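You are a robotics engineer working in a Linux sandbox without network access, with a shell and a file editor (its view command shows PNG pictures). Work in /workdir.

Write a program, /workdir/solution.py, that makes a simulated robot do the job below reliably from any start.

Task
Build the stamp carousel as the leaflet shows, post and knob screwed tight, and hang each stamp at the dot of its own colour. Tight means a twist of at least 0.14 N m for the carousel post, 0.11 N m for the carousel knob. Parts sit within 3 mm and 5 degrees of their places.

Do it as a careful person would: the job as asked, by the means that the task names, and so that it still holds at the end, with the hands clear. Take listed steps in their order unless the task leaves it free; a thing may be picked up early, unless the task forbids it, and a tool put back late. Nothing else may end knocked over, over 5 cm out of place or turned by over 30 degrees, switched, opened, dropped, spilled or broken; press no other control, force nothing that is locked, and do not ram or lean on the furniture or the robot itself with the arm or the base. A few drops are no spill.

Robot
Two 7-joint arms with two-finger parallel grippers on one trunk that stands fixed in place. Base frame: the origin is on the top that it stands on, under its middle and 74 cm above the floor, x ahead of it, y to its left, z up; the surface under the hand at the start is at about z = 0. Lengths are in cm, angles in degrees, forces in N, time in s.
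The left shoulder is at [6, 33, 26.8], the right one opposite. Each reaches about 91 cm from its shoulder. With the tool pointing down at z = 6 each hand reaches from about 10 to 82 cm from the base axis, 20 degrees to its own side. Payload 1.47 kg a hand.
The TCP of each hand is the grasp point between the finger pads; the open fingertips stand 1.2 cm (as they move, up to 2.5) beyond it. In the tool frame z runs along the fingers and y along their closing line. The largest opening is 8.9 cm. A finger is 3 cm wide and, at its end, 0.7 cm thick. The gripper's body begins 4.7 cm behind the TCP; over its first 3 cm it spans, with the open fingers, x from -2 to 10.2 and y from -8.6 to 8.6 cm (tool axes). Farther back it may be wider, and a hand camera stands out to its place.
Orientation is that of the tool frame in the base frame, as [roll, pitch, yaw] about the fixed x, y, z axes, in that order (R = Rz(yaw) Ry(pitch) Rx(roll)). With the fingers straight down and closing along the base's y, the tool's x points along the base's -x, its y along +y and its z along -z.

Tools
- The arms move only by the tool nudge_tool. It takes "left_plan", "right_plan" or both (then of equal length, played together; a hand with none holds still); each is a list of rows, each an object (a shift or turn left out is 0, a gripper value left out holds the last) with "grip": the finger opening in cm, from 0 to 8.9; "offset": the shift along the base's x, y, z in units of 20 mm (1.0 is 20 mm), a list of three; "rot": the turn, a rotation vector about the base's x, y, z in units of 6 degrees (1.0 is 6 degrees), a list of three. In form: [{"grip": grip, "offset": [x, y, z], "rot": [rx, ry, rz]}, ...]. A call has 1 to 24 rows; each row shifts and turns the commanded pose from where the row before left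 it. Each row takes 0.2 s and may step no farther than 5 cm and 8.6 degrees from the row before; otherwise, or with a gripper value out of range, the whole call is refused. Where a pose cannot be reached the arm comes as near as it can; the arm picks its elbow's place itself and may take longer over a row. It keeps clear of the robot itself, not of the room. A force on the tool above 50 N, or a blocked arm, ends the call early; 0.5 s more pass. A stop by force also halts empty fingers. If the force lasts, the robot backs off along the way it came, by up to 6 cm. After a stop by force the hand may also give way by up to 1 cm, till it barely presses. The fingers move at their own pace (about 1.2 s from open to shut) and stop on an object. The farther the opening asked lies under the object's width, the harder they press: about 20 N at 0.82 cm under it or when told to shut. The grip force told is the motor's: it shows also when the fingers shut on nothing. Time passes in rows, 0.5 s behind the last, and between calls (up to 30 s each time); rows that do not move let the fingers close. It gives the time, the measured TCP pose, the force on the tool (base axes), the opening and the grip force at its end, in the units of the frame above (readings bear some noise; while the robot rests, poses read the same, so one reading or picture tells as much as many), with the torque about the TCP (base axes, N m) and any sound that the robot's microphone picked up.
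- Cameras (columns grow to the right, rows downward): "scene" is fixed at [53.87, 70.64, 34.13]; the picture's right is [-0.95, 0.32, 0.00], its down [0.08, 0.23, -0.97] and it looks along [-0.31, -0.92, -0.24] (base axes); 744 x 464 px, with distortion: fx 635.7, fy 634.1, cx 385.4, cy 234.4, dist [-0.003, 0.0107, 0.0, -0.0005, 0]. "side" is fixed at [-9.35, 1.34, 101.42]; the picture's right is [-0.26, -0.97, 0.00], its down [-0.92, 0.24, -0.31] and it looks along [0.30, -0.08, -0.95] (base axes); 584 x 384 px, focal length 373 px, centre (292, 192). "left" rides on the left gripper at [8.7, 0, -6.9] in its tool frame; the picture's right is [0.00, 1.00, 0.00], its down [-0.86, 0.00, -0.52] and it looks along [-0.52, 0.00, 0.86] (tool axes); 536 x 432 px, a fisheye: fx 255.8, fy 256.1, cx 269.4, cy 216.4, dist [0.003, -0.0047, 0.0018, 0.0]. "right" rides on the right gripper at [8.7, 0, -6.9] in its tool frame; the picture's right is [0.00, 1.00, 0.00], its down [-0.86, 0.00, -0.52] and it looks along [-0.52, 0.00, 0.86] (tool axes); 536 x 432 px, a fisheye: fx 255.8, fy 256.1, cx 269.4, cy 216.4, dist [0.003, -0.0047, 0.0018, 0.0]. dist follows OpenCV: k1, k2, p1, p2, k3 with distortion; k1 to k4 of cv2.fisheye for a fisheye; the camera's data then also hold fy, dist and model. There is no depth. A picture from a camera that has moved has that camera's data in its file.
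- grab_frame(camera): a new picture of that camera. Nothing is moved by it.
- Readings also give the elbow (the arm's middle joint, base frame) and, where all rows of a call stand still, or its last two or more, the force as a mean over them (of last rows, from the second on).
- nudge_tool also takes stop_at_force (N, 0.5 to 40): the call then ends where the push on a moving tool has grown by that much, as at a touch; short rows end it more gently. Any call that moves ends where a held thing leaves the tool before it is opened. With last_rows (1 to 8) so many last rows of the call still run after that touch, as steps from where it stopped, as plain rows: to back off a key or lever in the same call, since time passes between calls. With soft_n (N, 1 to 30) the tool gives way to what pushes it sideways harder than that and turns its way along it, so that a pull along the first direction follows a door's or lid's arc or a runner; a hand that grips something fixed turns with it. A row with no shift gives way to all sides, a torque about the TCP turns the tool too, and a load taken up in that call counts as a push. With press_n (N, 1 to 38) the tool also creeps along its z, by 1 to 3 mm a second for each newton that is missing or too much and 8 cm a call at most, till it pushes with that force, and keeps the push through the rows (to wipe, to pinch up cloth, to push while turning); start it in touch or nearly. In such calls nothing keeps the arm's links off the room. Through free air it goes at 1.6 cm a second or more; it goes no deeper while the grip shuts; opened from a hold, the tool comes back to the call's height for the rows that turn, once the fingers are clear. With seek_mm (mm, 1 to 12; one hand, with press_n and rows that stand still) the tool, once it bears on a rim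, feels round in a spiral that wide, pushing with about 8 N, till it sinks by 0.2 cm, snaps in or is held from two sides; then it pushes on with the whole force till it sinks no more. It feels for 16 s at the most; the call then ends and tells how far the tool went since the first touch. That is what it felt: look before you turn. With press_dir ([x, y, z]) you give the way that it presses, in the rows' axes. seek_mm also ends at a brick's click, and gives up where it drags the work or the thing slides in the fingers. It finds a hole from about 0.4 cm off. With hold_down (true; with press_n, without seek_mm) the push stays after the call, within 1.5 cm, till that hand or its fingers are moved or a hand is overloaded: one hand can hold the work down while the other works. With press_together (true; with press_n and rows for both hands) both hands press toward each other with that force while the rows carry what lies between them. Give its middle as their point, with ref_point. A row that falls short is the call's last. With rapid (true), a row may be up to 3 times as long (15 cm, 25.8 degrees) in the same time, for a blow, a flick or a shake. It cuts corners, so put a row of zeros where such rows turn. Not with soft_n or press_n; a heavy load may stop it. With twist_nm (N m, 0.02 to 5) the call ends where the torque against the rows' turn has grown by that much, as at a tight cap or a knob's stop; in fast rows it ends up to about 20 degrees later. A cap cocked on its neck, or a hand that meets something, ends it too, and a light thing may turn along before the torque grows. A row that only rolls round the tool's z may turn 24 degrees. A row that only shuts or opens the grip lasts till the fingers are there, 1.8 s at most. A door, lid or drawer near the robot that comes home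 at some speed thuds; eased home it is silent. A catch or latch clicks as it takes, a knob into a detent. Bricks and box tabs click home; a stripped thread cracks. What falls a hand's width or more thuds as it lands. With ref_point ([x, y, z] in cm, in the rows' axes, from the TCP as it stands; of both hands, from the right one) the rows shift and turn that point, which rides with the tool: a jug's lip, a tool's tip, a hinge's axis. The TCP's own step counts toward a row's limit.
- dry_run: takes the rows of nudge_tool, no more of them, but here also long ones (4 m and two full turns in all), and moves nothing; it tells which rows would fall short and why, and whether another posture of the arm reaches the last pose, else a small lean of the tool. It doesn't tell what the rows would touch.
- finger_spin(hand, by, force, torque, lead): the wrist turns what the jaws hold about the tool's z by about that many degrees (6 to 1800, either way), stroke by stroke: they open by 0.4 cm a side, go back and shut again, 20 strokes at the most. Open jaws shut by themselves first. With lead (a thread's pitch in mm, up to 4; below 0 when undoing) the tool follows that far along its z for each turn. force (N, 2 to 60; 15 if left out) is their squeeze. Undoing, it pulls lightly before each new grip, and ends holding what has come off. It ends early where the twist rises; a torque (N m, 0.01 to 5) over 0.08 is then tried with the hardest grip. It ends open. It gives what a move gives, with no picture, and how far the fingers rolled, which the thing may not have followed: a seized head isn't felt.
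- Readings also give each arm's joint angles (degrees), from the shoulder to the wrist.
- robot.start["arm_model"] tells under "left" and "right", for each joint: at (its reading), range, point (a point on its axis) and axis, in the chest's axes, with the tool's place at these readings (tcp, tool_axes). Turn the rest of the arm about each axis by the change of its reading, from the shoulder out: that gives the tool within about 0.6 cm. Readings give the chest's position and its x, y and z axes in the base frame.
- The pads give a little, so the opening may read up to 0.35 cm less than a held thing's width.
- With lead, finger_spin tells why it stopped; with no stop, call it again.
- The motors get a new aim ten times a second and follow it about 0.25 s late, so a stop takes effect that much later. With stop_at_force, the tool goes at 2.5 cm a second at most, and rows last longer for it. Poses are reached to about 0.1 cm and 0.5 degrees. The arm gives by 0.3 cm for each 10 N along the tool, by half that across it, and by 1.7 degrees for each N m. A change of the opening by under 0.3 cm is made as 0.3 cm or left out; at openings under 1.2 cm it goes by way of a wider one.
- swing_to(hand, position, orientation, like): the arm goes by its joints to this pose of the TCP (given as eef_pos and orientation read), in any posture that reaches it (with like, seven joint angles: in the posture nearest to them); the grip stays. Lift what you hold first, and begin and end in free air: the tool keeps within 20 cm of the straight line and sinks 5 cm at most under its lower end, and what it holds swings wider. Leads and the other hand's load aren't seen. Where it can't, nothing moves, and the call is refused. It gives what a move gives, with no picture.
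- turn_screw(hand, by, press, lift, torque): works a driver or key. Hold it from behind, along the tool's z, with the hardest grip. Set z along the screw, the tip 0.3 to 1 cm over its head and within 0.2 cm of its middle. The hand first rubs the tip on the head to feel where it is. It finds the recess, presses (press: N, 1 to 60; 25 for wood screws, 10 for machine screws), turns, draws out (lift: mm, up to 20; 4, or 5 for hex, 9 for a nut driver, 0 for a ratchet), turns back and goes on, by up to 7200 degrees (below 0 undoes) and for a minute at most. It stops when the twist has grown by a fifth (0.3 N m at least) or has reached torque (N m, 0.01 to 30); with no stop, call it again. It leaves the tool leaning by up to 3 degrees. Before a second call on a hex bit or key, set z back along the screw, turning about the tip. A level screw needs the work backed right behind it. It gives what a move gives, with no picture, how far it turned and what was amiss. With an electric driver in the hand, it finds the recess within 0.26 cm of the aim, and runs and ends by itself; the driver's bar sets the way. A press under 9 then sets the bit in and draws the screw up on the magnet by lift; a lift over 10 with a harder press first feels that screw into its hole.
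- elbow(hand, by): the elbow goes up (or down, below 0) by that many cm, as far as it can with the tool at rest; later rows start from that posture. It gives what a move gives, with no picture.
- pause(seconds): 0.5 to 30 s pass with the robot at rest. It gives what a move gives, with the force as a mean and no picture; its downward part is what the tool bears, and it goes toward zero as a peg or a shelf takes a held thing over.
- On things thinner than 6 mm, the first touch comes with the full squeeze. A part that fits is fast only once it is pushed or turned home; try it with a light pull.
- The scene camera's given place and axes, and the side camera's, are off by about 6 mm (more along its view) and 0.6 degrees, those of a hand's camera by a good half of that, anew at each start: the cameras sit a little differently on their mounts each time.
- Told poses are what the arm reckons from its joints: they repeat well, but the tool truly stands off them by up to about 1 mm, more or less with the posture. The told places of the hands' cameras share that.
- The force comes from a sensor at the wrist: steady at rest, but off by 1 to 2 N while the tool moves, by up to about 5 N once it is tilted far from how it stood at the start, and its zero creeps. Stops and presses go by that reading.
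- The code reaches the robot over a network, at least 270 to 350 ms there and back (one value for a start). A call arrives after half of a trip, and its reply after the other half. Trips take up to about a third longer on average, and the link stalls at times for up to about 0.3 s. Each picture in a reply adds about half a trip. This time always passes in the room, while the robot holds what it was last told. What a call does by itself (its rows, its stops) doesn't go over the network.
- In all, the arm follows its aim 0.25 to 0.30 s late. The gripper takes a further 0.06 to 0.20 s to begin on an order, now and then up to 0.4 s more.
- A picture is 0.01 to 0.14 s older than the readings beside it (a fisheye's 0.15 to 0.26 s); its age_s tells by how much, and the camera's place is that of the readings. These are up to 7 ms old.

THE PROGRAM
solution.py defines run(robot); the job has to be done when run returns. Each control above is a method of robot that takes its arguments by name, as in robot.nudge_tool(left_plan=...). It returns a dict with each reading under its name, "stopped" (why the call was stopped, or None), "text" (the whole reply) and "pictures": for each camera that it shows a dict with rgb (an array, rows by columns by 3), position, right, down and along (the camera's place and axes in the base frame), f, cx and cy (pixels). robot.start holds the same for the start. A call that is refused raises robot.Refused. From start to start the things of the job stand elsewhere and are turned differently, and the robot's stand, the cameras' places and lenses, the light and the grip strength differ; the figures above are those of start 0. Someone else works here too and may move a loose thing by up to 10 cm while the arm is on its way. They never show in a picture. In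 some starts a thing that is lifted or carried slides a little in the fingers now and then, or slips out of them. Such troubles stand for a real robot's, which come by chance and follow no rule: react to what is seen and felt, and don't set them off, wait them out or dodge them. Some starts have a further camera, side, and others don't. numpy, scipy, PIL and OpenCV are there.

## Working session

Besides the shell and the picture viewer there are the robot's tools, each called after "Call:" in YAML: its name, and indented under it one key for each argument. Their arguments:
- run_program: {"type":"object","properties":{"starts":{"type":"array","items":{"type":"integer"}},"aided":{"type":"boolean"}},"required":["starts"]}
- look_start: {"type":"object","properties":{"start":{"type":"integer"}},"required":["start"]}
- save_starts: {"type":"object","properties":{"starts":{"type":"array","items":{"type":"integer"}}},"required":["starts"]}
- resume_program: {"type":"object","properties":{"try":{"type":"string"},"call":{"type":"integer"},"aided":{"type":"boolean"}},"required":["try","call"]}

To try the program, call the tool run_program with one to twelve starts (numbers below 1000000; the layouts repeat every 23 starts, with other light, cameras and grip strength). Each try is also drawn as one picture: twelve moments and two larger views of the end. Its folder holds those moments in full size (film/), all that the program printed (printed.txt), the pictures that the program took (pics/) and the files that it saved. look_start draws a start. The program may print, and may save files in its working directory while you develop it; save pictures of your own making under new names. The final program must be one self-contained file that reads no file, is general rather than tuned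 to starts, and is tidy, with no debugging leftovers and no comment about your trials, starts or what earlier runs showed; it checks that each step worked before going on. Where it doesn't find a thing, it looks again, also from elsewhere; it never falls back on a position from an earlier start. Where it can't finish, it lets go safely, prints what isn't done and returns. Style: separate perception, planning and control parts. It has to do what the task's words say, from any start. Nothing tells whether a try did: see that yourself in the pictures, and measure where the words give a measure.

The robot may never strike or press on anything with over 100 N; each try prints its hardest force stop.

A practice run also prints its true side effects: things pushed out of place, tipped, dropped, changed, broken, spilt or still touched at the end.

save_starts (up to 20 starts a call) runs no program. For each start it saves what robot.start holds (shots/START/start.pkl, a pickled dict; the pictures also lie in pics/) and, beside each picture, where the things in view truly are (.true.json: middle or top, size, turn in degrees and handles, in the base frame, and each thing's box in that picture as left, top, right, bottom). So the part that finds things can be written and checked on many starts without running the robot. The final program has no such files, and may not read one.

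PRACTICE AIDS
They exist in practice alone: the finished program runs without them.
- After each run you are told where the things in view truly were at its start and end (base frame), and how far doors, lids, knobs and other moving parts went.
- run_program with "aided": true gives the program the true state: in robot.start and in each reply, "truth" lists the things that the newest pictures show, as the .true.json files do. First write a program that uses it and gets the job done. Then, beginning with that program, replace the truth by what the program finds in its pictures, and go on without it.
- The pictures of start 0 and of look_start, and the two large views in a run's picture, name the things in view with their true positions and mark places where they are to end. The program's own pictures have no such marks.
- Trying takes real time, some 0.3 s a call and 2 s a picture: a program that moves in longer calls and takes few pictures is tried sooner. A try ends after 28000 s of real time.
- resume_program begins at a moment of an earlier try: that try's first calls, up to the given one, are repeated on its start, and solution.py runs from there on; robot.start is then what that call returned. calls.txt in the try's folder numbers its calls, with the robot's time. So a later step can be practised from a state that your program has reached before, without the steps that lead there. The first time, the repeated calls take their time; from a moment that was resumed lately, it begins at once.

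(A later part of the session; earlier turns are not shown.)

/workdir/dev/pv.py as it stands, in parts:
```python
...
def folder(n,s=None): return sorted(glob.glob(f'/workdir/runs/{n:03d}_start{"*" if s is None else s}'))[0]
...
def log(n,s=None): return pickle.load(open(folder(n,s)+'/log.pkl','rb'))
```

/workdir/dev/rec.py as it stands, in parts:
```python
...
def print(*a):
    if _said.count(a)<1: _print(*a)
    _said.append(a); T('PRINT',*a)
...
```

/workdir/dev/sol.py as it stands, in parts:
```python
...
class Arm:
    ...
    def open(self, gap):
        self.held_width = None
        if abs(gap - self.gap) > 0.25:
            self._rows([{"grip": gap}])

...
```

```bash
cd /workdir/dev && cat > t_wr.py <<'EOF'
from pv import *
n=int(sys.argv[1])
for s in sys.argv[2:]:
    L=log(n,int(s)); C=L['calls']; print('---',n,s)
    import re
    tr=open(folder(n,int(s))+'/trace.txt').read()
    for i,(name,kw,c) in enumerate(C,1):
        if name=='finger_spin': print(i,'spin',kw.get('torque'),c['right_eef_pos'],c['fingers rolled'],c['strokes'],(c['stopped'] or '')[-25:],c['right_moment'],c.get('heard'))
        m=re.search(r'\[%d\]\s+wrench . (\S+)'%i,tr)
        if m:
            a,b=C[i-3][2],c; sh=C[i-5][2]
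            print(i,m.group(1),'pos',a['right_eef_pos'],'ori',sh['right_orientation'],a['right_orientation'][2],b['right_orientation'][2],'gap',sh['right_finger_gap'],a['right_finger_gap'],'grip',a['right_finger_force'],'dM',np.array(a['right_moment'])-b['right_moment'],'dF',np.array(a['right_contact_force'])-b['right_contact_force'],'Mshut',np.array(sh['right_moment'])[2]-b['right_moment'][2],'Mmove %.2f'%(C[i-4][2]['right_moment'][2]-b['right_moment'][2]))
EOF
python3 t_wr.py 43 74 78 80
```

```text
--- 43 74
60 spin 0.07 [35.43, -10.11, 15.44] 900.0 6  [0.03, -0.03, 0.0] None
61 spin 0.07 [35.43, -10.1, 15.19] 569.0 6 e to the torque asked for [-0.02, 0.01, 0.0] None
75 0.099 pos [35.65, -10.46, 6.26] ori [-179.8, 45.9, -44.7] -54.7 -54.7 gap 2.48 2.48 grip 21.4 dM [0.03 0.03 0.09] dF [ 1.4  0.9 -0.1] Mshut 0.03 Mmove 0.16
81 0.120 pos [35.6, -10.36, 6.26] ori [-179.8, 45.9, -44.8] -54.6 -55.1 gap 2.48 2.44 grip 22.4 dM [0.03 0.   0.12] dF [-1.5  2.5  0.4] Mshut -0.039999999999999994 Mmove 0.15
87 0.166 pos [35.59, -10.36, 6.24] ori [-179.8, 46.0, -45.0] -54.6 -55.1 gap 2.48 2.44 grip 22.1 dM [-0.03  0.04  0.16] dF [-0.5  3.2  0.3] Mshut -0.06 Mmove 0.19
93 0.156 pos [35.6, -10.38, 6.27] ori [-179.8, 46.1, -45.1] -54.7 -54.7 gap 2.48 2.44 grip 22.5 dM [-0.03  0.04  0.15] dF [-0.7  3.1  0.4] Mshut 0.010000000000000009 Mmove 0.18
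99 0.082 pos [35.56, -10.31, 6.24] ori [-179.9, 46.2, -44.8] -54.7 -54.7 gap 2.48 2.48 grip 21.8 dM [0.07 0.01 0.07] dF [0.8 3.4 0.4] Mshut 0.009999999999999995 Mmove 0.13
105 0.064 pos [35.53, -10.33, 6.2] ori [-179.8, 46.0, -44.8] -54.5 -54.9 gap 2.48 2.48 grip 21.9 dM [0.13 0.04 0.05] dF [ 1.8  2.5 -0.4] Mshut 0.05 Mmove 0.06
111 0.058 pos [35.6, -10.4, 6.32] ori [-179.8, 46.0, -44.7] -54.5 -54.5 gap 2.48 2.48 grip 21.4 dM [ 0.11 -0.02  0.05] dF [ 0.1  2.6 -0.3] Mshut -0.020000000000000004 Mmove 0.04
117 0.116 pos [35.59, -10.33, 6.28] ori [180.0, 45.7, -45.0] -54.9 -54.9 gap 2.48 2.48 grip 21.8 dM [-0.02  0.05  0.11] dF [-1.1  3.5  0.4] Mshut 0.0 Mmove 0.14
128 spin 0.07 [35.39, -10.1, 15.06] 227.0 5 e to the torque asked for [-0.03, -0.07, -0.01] None
142 0.214 pos [35.43, -9.8, 6.26] ori [-179.8, 46.1, 105.2] 95.5 95.5 gap 2.48 2.48 grip 21.7 dM [-0.05 -0.03  0.2 ] dF [-2.9 -2.8  1.5] Mshut 0.01 Mmove 0.24
536 spin 0.155 [35.39, -10.08, 21.52] 900.0 6  [0.05, -0.05, 0.01] None
537 spin 0.155 [35.44, -10.05, 21.34] 900.0 6  [0.05, -0.06, 0.0] None
538 spin 0.155 [35.51, -10.14, 21.2] 353.0 4 e to the torque asked for [0.08, -0.16, 0.0] None
--- 43 78
73 spin 0.07 [32.39, -9.45, 15.34] 900.0 7  [-0.01, -0.09, -0.01] None
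74 spin 0.07 [32.32, -9.42, 15.13] 507.0 5 e to the torque asked for [-0.02, -0.09, 0.0] None
88 0.172 pos [32.62, -9.11, 6.27] ori [180.0, 46.0, 65.0] 55.5 55.0 gap 2.5 2.5 grip 24.7 dM [0.   0.   0.16] dF [-3.3 -0.1  0.9] Mshut -0.01999999999999999 Mmove 0.17
94 0.177 pos [32.57, -9.15, 6.3] ori [-179.7, 46.1, 65.3] 55.7 55.7 gap 2.5 2.43 grip 25.2 dM [-0.05 -0.03  0.16] dF [-4.3 -0.5  0.9] Mshut 0.01999999999999999 Mmove 0.18
100 0.175 pos [32.55, -9.18, 6.25] ori [-179.9, 46.1, 64.8] 55.4 55.0 gap 2.5 2.43 grip 25.3 dM [-0.06  0.03  0.16] dF [-3.7 -0.2  1.1] Mshut -0.020000000000000018 Mmove 0.19
106 0.044 pos [32.59, -9.14, 6.28] ori [-179.7, 46.2, 65.4] 55.3 55.3 gap 2.5 2.5 grip 25.5 dM [-0.04  0.17  0.03] dF [-2.9  0.3  0.9] Mshut -0.04000000000000001 Mmove 0.01
112 0.186 pos [32.58, -9.14, 6.28] ori [-179.7, 46.3, 65.3] 55.6 55.6 gap 2.5 2.5 grip 25.2 dM [ 0.02 -0.01  0.17] dF [-3.9 -0.4  1.3] Mshut -0.04000000000000001 Mmove 0.18
443 spin 0.155 [32.3, -9.38, 21.42] 900.0 7  [-0.13, -0.22, -0.01] None
444 spin 0.155 [32.35, -9.38, 21.16] 900.0 7  [-0.14, -0.19, -0.02] None
445 spin 0.155 [32.34, -9.4, 21.05] 352.0 5 e to the torque asked for [-0.12, -0.19, -0.02] None
--- 43 80
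91 spin 0.07 [28.83, -32.88, 15.46] 900.0 7  [-0.08, 0.02, 0.0] None
92 spin 0.07 [28.91, -32.88, 15.1] 768.0 10  [-0.07, 0.04, 0.01] None
93 spin 0.07 [28.9, -32.85, 15.07] 1.0 2 e to the torque asked for [-0.07, 0.04, 0.0] None
107 0.160 pos [29.21, -32.55, 6.3] ori [-179.9, 46.1, 50.1] 40.5 40.0 gap 2.47 2.47 grip 21.8 dM [0.02 0.08 0.15] dF [-1.1  1.5  0.2] Mshut -0.03 Mmove 0.16
113 0.123 pos [29.19, -32.57, 6.27] ori [-179.7, 45.8, 50.1] 40.4 40.4 gap 2.47 2.47 grip 21.5 dM [0.   0.01 0.11] dF [-2.3  1.   0.4] Mshut -0.060000000000000005 Mmove 0.12
119 0.166 pos [29.09, -32.64, 6.34] ori [-179.6, 46.1, 50.2] 40.5 40.5 gap 2.47 2.47 grip 21.9 dM [-0.01  0.    0.15] dF [-4.1  1.6  1.6] Mshut -0.03 Mmove 0.19
125 0.187 pos [29.12, -32.66, 6.32] ori [-179.8, 46.0, 50.0] 40.4 40.4 gap 2.47 2.47 grip 21.6 dM [-0.03 -0.02  0.17] dF [-4.4  1.7  1.7] Mshut -0.04 Mmove 0.20
463 spin 0.155 [28.82, -32.85, 21.39] 900.0 6  [-0.11, 0.07, 0.01] None
464 spin 0.155 [28.83, -32.89, 21.03] 900.0 6  [-0.1, 0.07, 0.01] None
465 spin 0.155 [28.81, -32.92, 20.9] 369.0 4 e to the torque asked for [-0.11, 0.08, 0.01] None
```

```bash
cd /workdir && cat src/08_solids.py src/10_kit.py src/12_robot.py
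```

```text
# =============================================================================
# Shapes
# =============================================================================

EDGE_SPACING = 0.25


class Solid:
    """A piece of a part that can be drawn in outline and can hide what lies behind it."""
    low = high = np.zeros(3)
    paint = None

    def contains(self, points):
        return np.zeros(points.shape[:-1], bool)

    def hides(self, points, eye):
        ray = eye - points + 1e-9
        a, b = (self.low - points) / ray, (self.high - points) / ray
        enter, leave = np.minimum(a, b).max(1).clip(0), np.maximum(a, b).min(1).clip(None, 1)
        hit = enter < leave
        if hit.any():
            t = enter[hit, None] + (leave - enter)[hit, None] * np.linspace(0.03, 0.97, 14)
            hit[hit] = self.contains(points[hit, None] + t[..., None] * ray[hit, None]).any(1)
        return hit


def spaced(a, b, spacing=EDGE_SPACING):
    count = max(1, round(norm(b - a) / spacing))
    return a + (np.arange(count)[:, None] + 0.5) / count * (b - a)


def across(points, tangents, outward, eye):
    """Outward directions that are square to an edge and to the line of sight."""
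    normals = unit(np.cross(tangents, eye - points))
    return normals * np.sign((normals * outward).sum(-1, keepdims=True))


class Lathe(Solid):
    """A turned piece round the z axis, given by (radius, height) corners from the bottom up."""

    def __init__(self, paint, *corners):
        self.paint = paint
        self.profile = np.array([(0, corners[0][1]), *corners, (0, corners[-1][1])], float)
        step = np.diff(self.profile, axis=0)
        self.normals = unit(step[:, ::-1] * (1, -1))
        radius = self.profile[:, 0].max()
        self.low = np.array([-radius, -radius, corners[0][1]])
        self.high = np.array([radius, radius, corners[-1][1]])

    def contains(self, points):
        r, z = self.profile.T
        return norm(points[..., :2]) < np.interp(points[..., 2], z + 1e-6 * np.arange(len(z)), r)

    def outline(self, eye):
        away, bearing = max(norm(eye[:2]), 1e-6), azimuth(eye)
        found = []
        for a, b, (nr, nz) in zip(self.profile, self.profile[1:], self.normals):
            cosine = (nr * a[0] + nz * (a[1] - eye[2])) / (nr * away + 1e-9)
            if abs(cosine) < 1:
                for angle in np.degrees(np.arccos(cosine)) * np.array([-1, 1]):
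                    out, rz = heading(bearing + angle), spaced(a, b, 1.4 * EDGE_SPACING)
                    found.append((rz[:, :1] * out + rz[:, 1:] * UP, np.tile(nr * out + nz * UP, (len(rz), 1))))
        for (r, z), below, above in zip(self.profile[1:], self.normals, self.normals[1:]):
            if below[0] * above[1] > below[1] * above[0]:
                out = heading(np.arange(0, 360, min(30, np.degrees(EDGE_SPACING / r))))
                points = r * out + z * UP
                faces = [n[0] * out + n[1] * UP for n in (below, above)]
                facing = [(face * (eye - points)).sum(1, keepdims=True) for face in faces]
                rim = (facing[0] * facing[1] < 0)[:, 0]
                normals = unit(faces[0] * abs(facing[1]) + faces[1] * abs(facing[0]))
                found.append((points[rim], normals[rim]))
        return tuple(np.vstack(column) for column in zip(*found))


class Prism(Solid):
    """An upright piece whose plan is a polygon, with its corners given anticlockwise."""
    GRAIN = 0.05

    def __init__(self, paint, corners, bottom, top):
        self.paint = paint
        self.corners = np.column_stack([corners, np.zeros(len(corners))])
        self.low, self.high = self.corners.min(0) + bottom * UP, self.corners.max(0) + top * UP
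        cells = np.round((self.corners - self.low)[:, :2] / self.GRAIN).astype(np.int32)
        self._plan = cv2.fillPoly(np.zeros(cells.max(0)[::-1] + 2, np.uint8), [cells], 1) > 0
        following = np.roll(self.corners, -1, 0)
        self._ways = unit(following - self.corners)
        edges = [spaced(a, b) for a, b in zip(self.corners, following)]
        self._points = np.vstack(edges)
        self._tangents = np.repeat(self._ways, [len(edge) for edge in edges], 0)

    def contains(self, points):
        cells = np.round((points - self.low)[..., :2] / self.GRAIN).astype(int)
        return self._plan[cells[..., 1], cells[..., 0]]

    def outline(self, eye):
        outward = np.cross(self._tangents, UP)
        front = (outward * (eye - self._points)).sum(1) > 0
        found = [(self._points[~front] + self.high[2] * UP, self._tangents[~front], outward[~front] + UP),
                 (self._points[front] + self.low[2] * UP, self._tangents[front], outward[front] - UP)]
        if self.high[2] - self.low[2] > 2 * EDGE_SPACING:
            found.append((self._points[front] + self.high[2] * UP, self._tangents[front], outward[front] - UP))
            sides = np.cross(self._ways, UP)
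            for corner, before, after in zip(self.corners, np.roll(sides, 1, 0), sides):
                if (before @ (eye - corner)) * (after @ (eye - corner)) < 0:
                    points = spaced(corner + self.low[2] * UP, corner + self.high[2] * UP)
                    found.append((points, points * 0 + UP, points * 0 + before + after))
        points, tangents, outward = (np.vstack(column) for column in zip(*found))
        return points, across(points, tangents, outward, eye)


class Circles(Solid):
    """Level circles on an upper face: dots and the mouths of holes."""

    def __init__(self, centres, radius):
        out = heading(np.arange(0, 360, min(30, np.degrees(EDGE_SPACING / radius))))
        self._points = np.vstack([np.add(centre, radius * out) for centre in centres]) + 0.02 * UP
        self._outward = np.tile(out, (len(centres), 1))

    def outline(self, eye):
        return self._points, across(self._points, np.cross(UP, self._outward), self._outward, eye)


def rectangle(length, width):
    return np.array([(-1, -1), (1, -1), (1, 1), (-1, 1)]) * (length / 2, width / 2)
# Colours as (lightness, red over green, blue over green): logarithms, against the bare table.
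# Each has a middle value and the leeway on either side of it.
PAINTS = {
    "bare": ((0.0, 0.0, 0.0), (0.45, 0.015, 0.02)), "dark": ((-1.55, -0.02, 0.02), (0.8, 0.06, 0.1)),
    "wood": ((-0.72, 0.19, -0.3), (0.45, 0.1, 0.2)), "sheet": ((-0.3, -0.04, 0.09), (0.35, 0.03, 0.05)),
    "plate": ((-0.4, -0.1, 0.14), (0.35, 0.03, 0.04)), "steel": ((-0.52, -0.02, 0.02), (0.24, 0.05, 0.07)),
    "blue": ((-0.7, -0.5, 0.95), (0.4, 0.29, 0.42)), "orange": ((-0.65, 0.68, -1.2), (0.4, 0.2, 0.7)),
    "white": ((0.1, -0.01, 0.02), (0.35, 0.03, 0.04)), "green": ((-0.93, -1.0, -0.75), (0.4, 0.48, 0.35)),
    "purple": ((-0.7, 0.6, 1.0), (0.4, 0.29, 0.4)), "red": ((-0.82, 1.3, -0.06), (0.45, 0.55, 0.18)),
    "black": ((-1.2, 0.0, -0.01), (0.5, 0.06, 0.11)), "yellow": ((-0.48, 0.13, -1.5), (0.47, 0.07, 0.8)),
    "teal": ((-0.65, -1.35, 0.04), (0.4, 0.69, 0.08)), "brown": ((-1.05, 0.34, -0.3), (0.28, 0.08, 0.16)),
    "grey": ((-0.58, -0.035, 0.05), (0.22, 0.025, 0.045)), "pink": ((-0.23, 0.56, 0.33), (0.3, 0.13, 0.1))}
UPRIGHT = Pose(np.zeros(3))
ON_PLATE = Pose(1.2 * UP)


def lying(height, tilt=90.0, spin=0.0):
    """A resting pose with the axis tipped toward x and its lower end that high."""
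    return Pose(height * UP, turn((0, 1, 0), tilt) @ turn(UP, spin))


ANY_LEAN = (0, -20, 20, -40, 40, -55, 55)
PAD_DEPTH = 1.75
SPARE = 1.7


@dataclass(frozen=True)
class Handle:
    """Where and how a part is gripped."""
    height: float                               # on the part's axis
    width: float
    leans: tuple = ANY_LEAN                     # of the tool, the best first
    floor: float = 0.3                          # the least height for the fingertips
    sides: tuple = tuple(range(0, 360, 15))     # that the hand's camera may be on
    on_pads: tuple = (1.4, PAD_DEPTH)           # how far toward the pads' lower edge, and beyond the TCP
    spare: float = SPARE                        # by how much the open fingers exceed the width
    slants: tuple = (1.0,)                      # of the way in: 1 is along the fingers, 0 straight down
    offset: Pose = UPRIGHT                      # of a grip that is not square on the axis
    lean_step: int = 15                         # between the leans that are tried on a lying part

    def by_the_tips(self):
        """The same grip with the fingers hardly reaching past the part, for where there is little room."""
        return replace(self, leans=(-35, 35, -25, 25, -45, 45, -55, 55, 70), floor=min(self.floor, 0.5),
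                       sides=tuple(np.arange(0, 360, 7.5)), on_pads=(-0.9, 2.0), spare=0.9, slants=(1.0, 0.0))


def endwise(length, *places):
    """Grips on a lying part that close along its axis over its lowest length, at these places beside the axis."""
    return [Handle(length / 2, length, sides=(0, 180), on_pads=(edge, PAD_DEPTH), spare=1.2, lean_step=5,
                   offset=Pose(np.array([0, place, 0]), turn((1, 0, 0), 90))) for edge in (0, -0.9) for place in places]


class Shape:
    """A part of the kit. It stands on z = 0 with its axis along z.

    barrels are cylinders (end, end, radius) that enclose it, and period is the least turn about z
    after which it looks the same (0: any). It stands in one of the poses stands and is gripped by
    its handle; it may come to lie in one of falls and is then gripped by one of its side_handles,
    or, only to get it out of a corner, by one of its end_handles.
    """

    def __init__(self, name, solids, barrels, handle=None, side_handles=(), end_handles=(),
                 stands=(UPRIGHT,), falls=(), period=0):
        self.name, self.solids, self.period, self.stands, self.falls = name, solids, period, stands, falls
        self.handle, self.side_handles, self.end_handles = handle, side_handles or [handle], list(end_handles)
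        self.barrels = np.array([np.r_[a, b, radius] for a, b, radius in barrels], float)
        self.height = max(solid.high[2] for solid in solids)

    def outline(self, eye):
        return tuple(np.vstack(column) for column in zip(*(solid.outline(eye) for solid in self.solids)))

    def filling(self):
        """Points strewn through each painted solid."""
        rng = np.random.default_rng(0)
        strewn = [(solid, rng.uniform(solid.low, solid.high, (1500, 3))) for solid in self.solids if solid.paint]
        return [(solid, points[solid.contains(points)]) for solid, points in strewn]

    def hull(self):
        """Points that span the part."""
        return scattered(np.vstack([points for _, points in self.filling]), 36)

    def radius(self):
        return norm(self.hull[:, :2]).max() + 0.1

    def probes(self):
        """Points well inside the part, with the paint that they show from every side."""
        found = []
        for solid, points in self.filling:
            margin = np.minimum(0.35, 0.3 * (solid.high - solid.low))
            for shift in np.vstack([np.diag(margin), -np.diag(margin)]):
                points = points[((points + shift > solid.low) & (points + shift < solid.high)).all(1)]
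                points = points[solid.contains(points + shift)]
            found.append((solid.paint, scattered(points, 24 if solid.paint == "sheet" else 10)))
        return found

    @property
    def lying_probes(self):
        """The probes, with those that show only when the part lies."""
        return self.probes


def scattered(points, count):
    """Some of the points, as far from each other as may be."""
    chosen, apart = [], norm(points - points.mean(0))
    for _ in range(count):
        chosen.append(points[apart.argmax()])
        apart = np.minimum(apart, norm(points - chosen[-1]))
    return np.array(chosen)


def barrel(radius, bottom, top):
    return bottom * UP, top * UP, radius


class Stamp(Shape):
    """A knob stamp; its label faces along x."""
    WIDTH, BLOCK_TOP, KNOB_RADIUS = 1.9, 1.3, 1.12

    def __init__(self, colour, length, knob_bottom, top):
        self.length, self.knob_bottom = length, knob_bottom
        r, droop = self.KNOB_RADIUS, np.degrees((length / 2 - self.KNOB_RADIUS) / (top - 2.0))
        knob = Handle(top - 1.05, 2.25, floor=knob_bottom + 0.5)
        super().__init__(f"{colour} stamp", [
            Prism("wood", rectangle(self.WIDTH, length), 0.15, self.BLOCK_TOP),
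            Lathe("wood", (0.4, 1.0), (0.4, knob_bottom + 0.3)),
            Lathe(colour, (r - 0.25, knob_bottom), (r, knob_bottom + 0.35), (r, top - 0.72),
                  (r - 0.22, top - 0.25), (r - 0.72, top))],
            [*(((x, -length / 2, 0.65), (x, length / 2, 0.65), 0.82) for x in (-0.42, 0.42)),
             barrel(0.4, 0, top), barrel(r, knob_bottom, top)],
            knob, [knob, Handle(0.7, self.WIDTH, sides=(90, 270)), Handle(0.7, length, sides=(0, 180))],
            endwise(self.BLOCK_TOP, 2.05, -2.05),
            falls=[lying(0.95, 88.0), lying(length / 2 + 0.2, 90.0 + droop, 90.0)], period=180)

    def probes(self):
        """The neck counts with the block, which the label may cover."""
        (wood, block), _, knob = super().probes
        return [(wood, np.vstack([block, np.linspace(1.6 * UP, (self.knob_bottom - 1) * UP, 6)])), knob]

    @property
    def lying_probes(self):
        return self.probes + [("wood", np.linspace(2.3 * UP, (self.knob_bottom - 0.8) * UP, 4))]


class ForkDisc(Shape):
    """A disc with a hub and a fork for each stamp; colours run anticlockwise from x."""
    THICKNESS, HUB_TOP, DOT_RADIUS = 0.22, 2.2, 0.76

    def __init__(self, name, reach, core, hub, leans, colours, stamp_size):
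        self.reach, self.colours = reach, colours
        self.stamps = [Stamp(colour, *stamp_size) for colour in colours]
        self.seat = reach - 1.6
        self.bearings = np.arange(len(colours)) * 360 / len(colours)
        self.dots = heading(self.bearings) * (reach - 3.55) + self.THICKNESS * UP
        arm, slot, root = 1.26, 0.48, reach - 2.1
        half = [(np.sqrt(core ** 2 - arm ** 2), arm), (reach - 0.25, arm), (reach, arm - 0.2), (reach, slot + 0.25),
                (reach - 0.5, slot), (root + 0.3, slot), (root + 0.05, slot / 2)]
        fork = np.array([(x, -y, 0) for x, y in half] + [(x, y, 0) for x, y in half[::-1]])
        plan = np.vstack([fork @ turn(UP, bearing).T for bearing in self.bearings])[:, :2]
        super().__init__(name, [
            Prism("sheet", plan, 0.0, self.THICKNESS), Lathe("dark", (hub, 0.0), (hub, self.HUB_TOP)),
            Circles(self.dots, self.DOT_RADIUS), Circles([self.HUB_TOP * UP], 0.52)],
            [barrel(reach, 0, 0.3), barrel(hub, 0, self.HUB_TOP)], Handle(1.4, 2 * hub, leans, 0.5), period=360)

    def probes(self):
        return super().probes + [(colour, dot[None]) for colour, dot in zip(self.colours, self.dots)]

    def place_of(self, stamp):
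        """How the stamp hangs in its fork: block across the fork, label outward."""
        bearing = self.bearings[self.stamps.index(stamp)]
        return Pose(self.seat * heading(bearing) + (self.THICKNESS - stamp.knob_bottom) * UP, turn(UP, bearing))


FOOT = Shape("foot", [Lathe("dark", (5.7, 0.0), (6.0, 0.3), (6.0, 0.95), (1.5, 1.8)),
                      Lathe(None, (0.38, 1.7), (0.38, 2.8))], [barrel(6.0, 0, 1.8), barrel(0.4, 0, 2.8)])
POST = Shape("post", [Lathe("steel", (1.2, 0.0), (1.2, 5.8)), Lathe("steel", (0.48, 5.6), (0.48, 16.35)),
                      Lathe(None, (0.3, 16.2), (0.3, 17.3))],
             [barrel(1.2, 0, 5.8), barrel(0.5, 0, 16.35), barrel(0.3, 0, 17.3)],
             Handle(11.65, 1.0), [Handle(4.6, 2.4)], stands=(UPRIGHT, ON_PLATE), falls=[lying(1.2)])
COLLAR = Handle(2.6, 2.4, (-46, -54, 66))
SPACER = Shape("spacer", [Lathe("dark", (1.03, 0.0), (1.03, 6.2)), Circles([6.2 * UP], 0.53)], [barrel(1.05, 0, 6.2)],
               Handle(4.25, 2.1), end_handles=endwise(6.2, 0), stands=(UPRIGHT, ON_PLATE), falls=[lying(1.03)])
KNOB = Shape("knob", [Lathe("dark", (0.84, 0.0), (0.84, 1.25)),
                      Lathe("dark", (1.3, 1.2), (1.5, 1.37), (1.5, 2.3), (1.25, 2.58))], [barrel(1.5, 0, 2.6)],
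             Handle(1.7, 3.0, ANY_LEAN[:5]), end_handles=endwise(2.58, 0),
             stands=(UPRIGHT, ON_PLATE), falls=[lying(1.5), lying(2.58, 180.0)])
PEG_PLATE = Shape("peg plate", [Prism("plate", rectangle(10.4, 5.0), 0.0, 1.2)],
                  [((-5.2, y, 0.6), (5.2, y, 0.6), 0.8) for y in (-1.8, -0.6, 0.6, 1.8)], period=180)
LARGE_DISC = ForkDisc("large disc", 8.1, 4.0, 1.2, (40, 48),
                      ["blue", "orange", "white", "green", "purple", "red", "black", "yellow"], (4.0, 4.55, 6.65))
SMALL_DISC = ForkDisc("small disc", 6.1, 2.2, 1.15, (0, 20), ["teal", "brown", "grey", "pink"], (3.0, 3.95, 6.1))
DISC_OF = {stamp: disc for disc in (LARGE_DISC, SMALL_DISC) for stamp in disc.stamps}
KIT = [FOOT, PEG_PLATE, POST, LARGE_DISC, SMALL_DISC, *DISC_OF, SPACER, KNOB]

# The stack on the foot: the height of each part's lower end, and of the tip that it goes over.
SEAT = {POST: 1.8, LARGE_DISC: 7.6, SPACER: 9.8, SMALL_DISC: 16.0, KNOB: 18.3}
TIP = {shape: FOOT.height if shape is POST else SEAT[POST] + POST.height for shape in SEAT}
# Capsules round the links of the left arm, from its shoulder with all joints
# at zero: link, two ends, radius. The right arm is its mirror image.
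LINK_CAPSULES = [
    (0, (0, 0, -25), (0, 0, -11), 4.8), (1, (0, 0, -10), (0, 3, -1), 4.9),
    (2, (0, -7, 0), (0, -7, 11.5), 4.9), (2, (0, -3.5, 11.5), (0, 0, 11.5), 4.8),
    (2, (0, 0, 15), (0, 0, 19), 4.8), (3, (1, 0, 22), (5.25, -2.5, 29.3), 4.7),
    (4, (5.25, 7, 29.3), (-2.5, 7, 38.5), 4.7), (4, (-2.5, 3.5, 38.5), (-2.5, 0, 38.5), 4.7),
    (4, (-2.5, 0, 42), (-2.5, 0, 49), 4.7), (5, (-2.5, 1, 51), (-2.5, 6, 62), 3.9),
    (6, (-2.5, 5, 63.5), (-2.5, -2, 63.5), 4.3), (6, (-6.3, 0, 63.5), (-10.1, 0, 63.5), 4.3),
    (6, (-10.1, 0, 67), (-10.1, 0, 70.5), 4.4)]
MAST_CAPSULES = [((0, 0, 1), (0, 0, 4.5), 5.0), ((0, 0, 11), (-19, 0, 85), 2.3),
                 *(((5.2, y, 10.4), (-8, y, 10.4), 1.5) for y in (-2, 0, 2))]
RIGHT_FLANGE = np.array([6.0, -33.0, 0.0])
HEADROOM = 75.0
TOOL_DOWN = np.diag([-1.0, 1.0, -1.0])
CAMERA_AT = np.array([8.7, 0.0, -6.9])
CAMERA_LEAN = 31.0
HAND_PLAN = Pose(np.zeros(3), np.roll(np.eye(3), 1, 0))


def fixtures():
    """Spheres round the camera mast and the flanges of the arms."""
    rims = [np.r_[RIGHT_FLANGE * (1, side, 1) + 5.3 * heading(angle), 1.3]
            for side in (1, -1) for angle in range(0, 360, 24)]
    return np.vstack([rims] + [beads(*capsule, 2.0) for capsule in MAST_CAPSULES])


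def fixed_cameras(pictures):
    """Spheres round those cameras that ride on neither hand."""
    return np.reshape([[*picture["position"], 4.0] for name, picture in pictures.items()
                       if name not in ("left", "right")], (-1, 4))


def keep_out():
    """Spheres round the arms' pedestals into which the robot lets neither hand."""
    return np.vstack([beads(foot + (x, 0, 1), foot + (x, 0, top), radius, 2.0)
                      for foot in (RIGHT_FLANGE, RIGHT_FLANGE * (1, -1, 1))
                      for x, top, radius in ((0.5, 19, 7.0), (2.1, 7.3, 6.7), (-2.1, 7.3, 6.7))])


def beads(a, b, radius, spacing=3.0):
    """Spheres (x, y, z, radius) that fill a capsule."""
    count = int(np.ceil(norm(np.subtract(b, a)) / spacing)) + 1
    return np.column_stack([np.linspace(a, b, count), np.full(count, radius)])


def fingertip(gap):
    """How far the fingertips stand beyond the TCP at this opening."""
    return np.sqrt(5.5 ** 2 - (gap / 2 - 0.9) ** 2) - 3.0


def hand_spheres(gap):
    """Spheres round the gripper and its camera, in the tool frame."""
    tip, half = fingertip(gap), gap / 2
    side = [(x, half + 0.4, tip - back, 0.5) for x in (-1.1, 0, 1.1) for back in (0.5, 1.6, 2.8)]
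    side += [(x, half + 1.2, tip - 4.6, 1.0) for x in (-0.7, 0.7)]
    side += [(0, half + 2.7, tip - 6.1, 1.0), (0, 4.7 + 0.34 * gap, -4.5 - 0.25 * gap, 1.0),
             (0, 3.1, -6.8, 2.3), (0, 2.4, -10, 2.9), (0, 1.5, -13.3, 3.6)]
    middle = [(0, 0, -6.8, 2.3), (0, 0, -10, 2.9), (-4.4, 0, -9.8, 2.1), (-4.4, 0, -11.4, 2.1),
              (9.2, 0, -8.5, 2.1), (6.8, 0, -10.4, 1.0), (4.8, 0, -11.9, 1.0)]
    return np.vstack([side, np.multiply(side, (1, -1, 1, 1)), middle])


@functools.lru_cache(maxsize=64)
def hand_solids(gap):
    """What the hand hides from its camera, as prisms in the frame HAND_PLAN."""
    tip, half = fingertip(gap), gap / 2 - 0.05
    finger = np.array([(half, tip + 0.1), (half, tip - 4.2), (half + 2.2, tip - 4.2), (half + 1.3, tip - 3.3),
                       (half + 1.2, tip - 1.2), (half + 0.85, tip + 0.1)])
    knuckle = np.array([(half + 0.2, tip - 4.0), (half + 0.2, tip - 6.0), (0.8, -5.5), (7.0, -7.0),
                        (5.7 + 0.36 * gap, -4.1 - 0.25 * gap), (half + 3.4, tip - 5.0), (half + 2.2, tip - 3.8)])
    solids = [Prism("dark", rectangle(11.0, 8.0) - (0, 8.5), -2.4, 2.4)]
    for corners, depth in ((finger, 1.65), (knuckle, 1.6)):
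        solids += [Prism("dark", corners * (side, 1), -depth, depth) for side in (1, -1)]
    return solids
```

```bash
cd /workdir && cat src/20_camera.py src/22_room.py src/26_calib.py src/50_kin.py
```

```text
# =============================================================================
# Perception
# =============================================================================

class Mount:
    """How a hand camera truly sits, counted from the place that the robot tells for it."""

    def __init__(self):
        self.error = Pose(np.zeros(3))


class Picture:
    """One picture of a hand camera, with colours scaled so that the bare table reads one."""
    FIELD = 61.0

    def __init__(self, data, tool, gap, mount, body):
        axes = np.column_stack([data["right"], data["down"], data["along"]])
        self.told = Pose(np.array(data["position"], float), Rotation.from_matrix(axes).as_matrix())
        self.tool, self.gap, self.mount, self.load = tool, gap, mount, []
        self.focal = np.array([data["f"], data.get("fy", data["f"])], float)
        self.centre = np.array([data["cx"], data["cy"]], float)
        self.distortion = np.r_[np.array(data.get("dist", np.zeros(4)), float)[::-1], 1.0]
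        self.rgb = cv2.GaussianBlur(np.asarray(data["rgb"], np.float32), (0, 0), 0.7)
        self.size = np.array(self.rgb.shape[1::-1])
        self.depth = self._robot_depth(body)
        self.rgb /= self._table_colour()

    @property
    def camera(self):
        return self.told @ self.mount.error

    def _robot_depth(self, body):
        """For each pixel, how far one sees before the robot's body is in the way."""
        depth = np.full(self.size[::-1], 1e3, np.float32)
        eye, ring = self.camera.pos, heading(np.arange(0, 360, 30))
        for *centre, radius in body[np.argsort(-norm(body[:, :3] - eye))]:
            ray = centre - eye
            if norm(ray) > radius + 1 and angle_between(ray, self.camera.axis) < 100:
                facing = Rotation.align_vectors([ray], [UP])[0].as_matrix()
                rim = centre + ring @ facing.T * radius / np.sqrt(1 - (radius / norm(ray)) ** 2)
                cv2.fillPoly(depth, [np.round(self.project(rim)).astype(np.int32)], float(norm(ray) - radius / 2))
        return depth

    def _table_colour(self):
        """The commonest light colour where the picture may show the table."""
        spots = grid(np.arange(0, 52, 1.0), np.arange(-90, 40, 1.0)).reshape(-1, 3)
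        spots = spots[np.argsort(norm(spots - self.camera.pos))]
        colours = self.colours(spots[self.shows(spots)][:2500])
        if len(colours) < 50:
            colours = self.rgb[::8, ::8].reshape(-1, 3)
        light = colours.sum(1)
        return np.median(colours[light >= np.percentile(light, 40)], 0).clip(8)

    def project(self, points, camera=None):
        local = (camera or self.camera).inverse()(points)
        aside = norm(local[..., :2]) + 1e-9
        angle = np.arctan2(aside, local[..., 2])
        stretch = angle * np.polyval(self.distortion, angle ** 2) / aside
        return local[..., :2] * stretch[..., None] * self.focal + self.centre

    def covers(self, pixels, border=3):
        inside = ((pixels > border) & (pixels < self.size - 1 - border)).all(-1)
        return inside & (norm((pixels - self.centre) / self.focal) < np.radians(self.FIELD))

    def sample(self, pixels, layer=None):
        layer = self.rgb if layer is None else layer
        flat = pixels.reshape(-1, 2).astype(np.float32)
        rows = np.resize(flat, (len(flat) // 1024 + 1, 1024, 2))
        values = cv2.remap(layer, rows, None, cv2.INTER_LINEAR, borderMode=cv2.BORDER_REPLICATE)
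        return values.reshape(-1, *layer.shape[2:])[:len(flat)].reshape(*pixels.shape[:-1], *layer.shape[2:])

    def colours(self, points):
        return self.sample(self.project(points))

    def shows(self, points, things=(), through=()):
        """Which points are in the picture and behind neither the robot, its load nor the things.

        The solids named in through hide nothing.
        """
        eye, pixels = self.camera.pos, self.project(points)
        seen = self.covers(pixels)
        column, row = pixels[seen].astype(int).T
        seen[seen] = norm(points[seen] - eye) < self.depth[row, column]
        for solids, pose in [(hand_solids(self.gap), self.tool @ HAND_PLAN)] + [
                (thing.shape.solids, thing.pose) for thing in [*self.load, *things]]:
            local = pose.inverse()
            for solid in solids:
                if solid not in through:
                    seen[seen] = ~solid.hides(local(points[seen]), local(eye))
        return seen
@dataclass(frozen=True)
class Line:
    """A straight line on the table: a point on it, and the azimuth of its free side."""
    point: np.ndarray
    facing: float

    def distance(self, points):
        return (points - self.point) @ heading(self.facing)


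@dataclass(frozen=True)
class Room:
    """The wall on the right and the leaflet, which leans back from its lower edge to the rear wall."""
    walls: tuple
    leaflet: Line = Line(np.array([47.0, 0.0, 0.0]), 180.0)
    SLOPE = np.radians(60.0)
    DEPTH = 15.0

    @staticmethod
    def around(body):
        """The tightest room that the robot could stand in as it does."""
        walls = []
        for facing in (80.0, 100.0):
            reach = (body[:, :3] @ heading(facing) - body[:, 3]).min() - 2.5
            walls.append(Line(reach * heading(facing), facing))
        return Room(tuple(walls))

    def distance(self, points):
        ahead, z = self.leaflet.distance(points), points[..., 2]
        return np.minimum.reduce([ahead * np.sin(self.SLOPE) + z * np.cos(self.SLOPE), ahead + self.DEPTH,
                                  HEADROOM - z, *(wall.distance(points) for wall in self.walls)])


def find_wall(pictures):
    """The nearest long straight edge on the right of the table, or None."""
    cell, depth, frame = 0.25, 60.0, Pose.upright(25.0, -38.0, yaw=-90.0)
    sideways = np.arange(-27, 27, 0.75)
    points = frame(grid(np.arange(-6, depth + 6, cell), sideways))
    total, count = np.zeros(points.shape[:2]), np.zeros(points.shape[:2])
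    for picture in pictures:
        pixels = picture.project(points)
        step = 1.5 * unit(picture.project(points + (0, 0.1, 0)) - pixels)
        near, far = picture.sample(pixels + step), picture.sample(pixels - step)
        contrast = norm(near - far) / (norm(near + far) / 2 + 0.4)
        seen = picture.shows(points)
        total += seen * ndimage.maximum_filter1d(seen * contrast ** 2 / (contrast ** 2 + 0.06 ** 2), 3, 0)
        count += seen
    offsets, angles = np.arange(0, depth, cell), np.arange(-12, 12.1, 0.5)
    rows = np.round((6 + offsets[:, None, None] + np.tan(np.radians(angles))[:, None] * sideways) / cell)
    cells = rows.astype(int).clip(0, len(points) - 1), np.arange(len(sideways))
    score = total[cells].sum(-1) / count[cells].sum(-1).clip(0.4 * len(sideways))
    score -= ndimage.minimum_filter1d(score, int(5 / cell), 0)
    best = score.max(1)
    peaks = (best == ndimage.maximum_filter1d(best, int(4 / cell))) & (best > max(0.3, 0.6 * best.max()))
    if not peaks.any():
        return None
    first = peaks.argmax()
    return Line(frame((offsets[first], 0, 0)), 90.0 - angles[score[first].argmax()])


def find_leaflet(pictures, wall):
    """The leaflet's lower edge: where its print looks the same from every place. None if nowhere."""
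    sideways, upward, _ = np.moveaxis(grid(np.arange(-18, 18, 0.5), np.arange(3, 22, 0.5)), -1, 0)[..., None]
    best, best_agreement = None, 0.6
    for ahead in np.arange(18, 42, 0.5):
        point, seen = wall.point + 36 * heading(wall.facing) + ahead * heading(wall.facing - 90), None
        for facing in wall.facing + 90 + np.array([0, -2, 2, -4, 4]):
            slope = UP * np.sin(Room.SLOPE) - heading(facing) * np.cos(Room.SLOPE)
            points = point + sideways * heading(facing + 90) + upward * slope
            seen = np.array([picture.shows(points) for picture in pictures]) if seen is None else seen
            grey = np.array([picture.sample(picture.project(points)).mean(-1) for picture in pictures])
            detail = ndimage.gaussian_filter(grey, (0, 0.8, 0.8)) - ndimage.gaussian_filter(grey, (0, 3, 3))
            detail = detail.clip(-0.1, 0.1) * seen
            power = (detail ** 2).sum(0)
            agreement = (detail.sum(0) ** 2 - power).sum() / (((seen.sum(0) - 1) * power).sum() + 1.0)
            if agreement > best_agreement:
                best, best_agreement = Line(point, facing), agreement
    return best
def calibrate(mount, things, pictures, doubts):
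    """Adjust the camera's mount together with the places of upright things; returns the things."""
    count, nudges = len(things), [displaced(Pose(np.zeros(3)), step) for step in 0.01 * np.eye(6)]
    for doubt in doubts:
        normal = np.diag(np.r_[np.full(6, 10.0), np.full(3 * count, 0.1)])
        pull = np.zeros(len(normal))
        pull[:6] = -10.0 * np.r_[mount.error.pos, rotvec(mount.error.rot)]
        for k, thing in enumerate(things):
            columns = np.r_[0:6, 6 + 3 * k:9 + 3 * k]
            for picture in pictures:
                trace = Trace(thing, picture, things[:k] + things[k + 1:], 2 * doubt + 1)
                if len(trace.points) > 8:
                    offsets, weight = trace.edges(doubt)
                    jacobian = np.column_stack(
                        [trace.shifts(trace.points, picture.camera @ nudge) / 0.01 for nudge in nudges]
                        + [sensitivity([trace], thing.pose)[:, (0, 1, 5)]])
                    normal[np.ix_(columns, columns)] += jacobian.T * weight @ jacobian
                    pull[columns] += jacobian.T @ (weight * offsets)
        step = np.linalg.solve(normal, pull)
        mount.error = mount.error @ displaced(Pose(np.zeros(3)), step[:6])
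        things = [replace(thing, pose=thing.pose @ Pose.upright(x, y, yaw=yaw))
                  for thing, (x, y, yaw) in zip(things, step[6:].reshape(-1, 3))]
    return things
# =============================================================================
# Planning
# =============================================================================

class Chain:
    """Kinematics of one arm; every method works on many postures at once."""
    # The share of the joints' ranges in which the elbow is up and the wrist is not turned over.
    EASY_RANGES = [(-180, 180), (-84, 84), (-180, 180), (0, 180), (-135, 135), (-50, 150), (-180, 180)]

    def __init__(self, model, chest):
        points, axes = np.array(model["point"], float), unit(model["axis"])
        tcp, tool = np.array(model["tcp"], float), np.array(model["tool_axes"], float)
        for i, reading in enumerate(model["at"]):
            back = turn(axes[i], -reading)
            points[i + 1:] = (points[i + 1:] - points[i]) @ back.T + points[i]
            axes[i + 1:] = axes[i + 1:] @ back.T
            tcp, tool = back @ (tcp - points[i]) + points[i], tool @ back.T
        self.points, self.axes, self.tcp = points + chest, axes, tcp + chest
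        self.tool = Rotation.from_matrix(tool.T).as_matrix()
        self.low, self.high = np.clip(np.transpose(model["range"]), *np.transpose(self.EASY_RANGES))
        self.shoulder = self.points[0]
        self._skew = np.array([np.cross(np.eye(3), axis) for axis in axes])
        mirror = np.array([1, np.sign(self.shoulder[1]), 1])
        parts = [(link, beads(self.shoulder + mirror * a, self.shoulder + mirror * b, radius))
                 for link, a, b, radius in LINK_CAPSULES]
        self.sphere_link = np.concatenate([[link] * len(s) for link, s in parts])
        self.spheres = np.vstack([s for _, s in parts])

    def _links(self, q):
        q = np.radians(np.atleast_2d(q))
        rot, pos = np.empty((len(q), 8, 3, 3)), np.zeros((len(q), 8, 3))
        rot[:, 0] = np.eye(3)
        for i, k in enumerate(self._skew):
            a = q[:, i, None, None]
            rot[:, i + 1] = rot[:, i] @ (np.eye(3) + np.sin(a) * k + (1 - np.cos(a)) * (k @ k))
            pos[:, i + 1] = pos[:, i] + (rot[:, i] - rot[:, i + 1]) @ self.points[i]
        return rot, pos

    def tools(self, q):
        """The tool's positions and axes."""
        rot, pos = self._links(q)
        return rot[:, 7] @ self.tcp + pos[:, 7], rot[:, 7] @ self.tool

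    def pose(self, q):
        return Pose(*(column[0] for column in self.tools(q)))

    def bodies(self, q, tool_spheres):
        """Centres of the links' spheres and of the tool's spheres."""
        rot, pos = self._links(q)
        link = self.sphere_link
        arm = np.einsum("nkij,kj->nki", rot[:, link], self.spheres[:, :3]) + pos[:, link]
        local = tool_spheres[:, :3] @ self.tool.T + self.tcp
        return arm, local @ rot[:, 7].transpose(0, 2, 1) + pos[:, 7, None]

    def solve(self, q, pos, rot, rounds=24):
        """Postures near q that put the tool at (pos, rot), and which of them truly do."""
        q, lever = np.array(np.atleast_2d(q), float), 20.0
        for left in range(rounds, -1, -1):
            link_rot, link_pos = self._links(q)
            tcp = link_rot[:, 7] @ self.tcp + link_pos[:, 7]
            off = rot @ (link_rot[:, 7] @ self.tool).transpose(0, 2, 1)
            twist = Rotation.from_matrix(off).as_rotvec()
            error = np.hstack([pos - tcp, lever * twist])
            if left == 0 or norm(error).max() < 0.01:
                break
            axes = np.einsum("nkij,kj->nki", link_rot[:, :7], self.axes)
            pivots = np.einsum("nkij,kj->nki", link_rot[:, :7], self.points) + link_pos[:, :7]
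            jac = np.concatenate([np.cross(axes, tcp[:, None] - pivots), lever * axes], 2)
            gram = jac.transpose(0, 2, 1) @ jac + 0.5 * np.eye(6)
            step = (jac @ np.linalg.solve(gram, error[..., None]))[..., 0]
            step *= np.minimum(1, 0.6 / np.abs(step).max(1, keepdims=True).clip(1e-9))
            q = wrap(q + np.degrees(step))
        return q, norm(error) < 0.05

    def slack(self, q):
        """Degrees between each posture and the nearest end of a joint's range."""
        return np.minimum(q - self.low, self.high - q).min(-1)

    def seeds(self, target, count, rng):
        """Varied elbow-up postures that face the target."""
        sign = self.axes[0, 2]
        bearing = azimuth(target - self.shoulder)
        swivel = rng.uniform(-110, 110, count)
        others = rng.uniform((-45, 70, -50, 15, -180), (45, 160, 50, 80, 180), (count, 5))
        return wrap(np.column_stack([sign * bearing + swivel, others[:, 0], -swivel, others[:, 1:]]))
```

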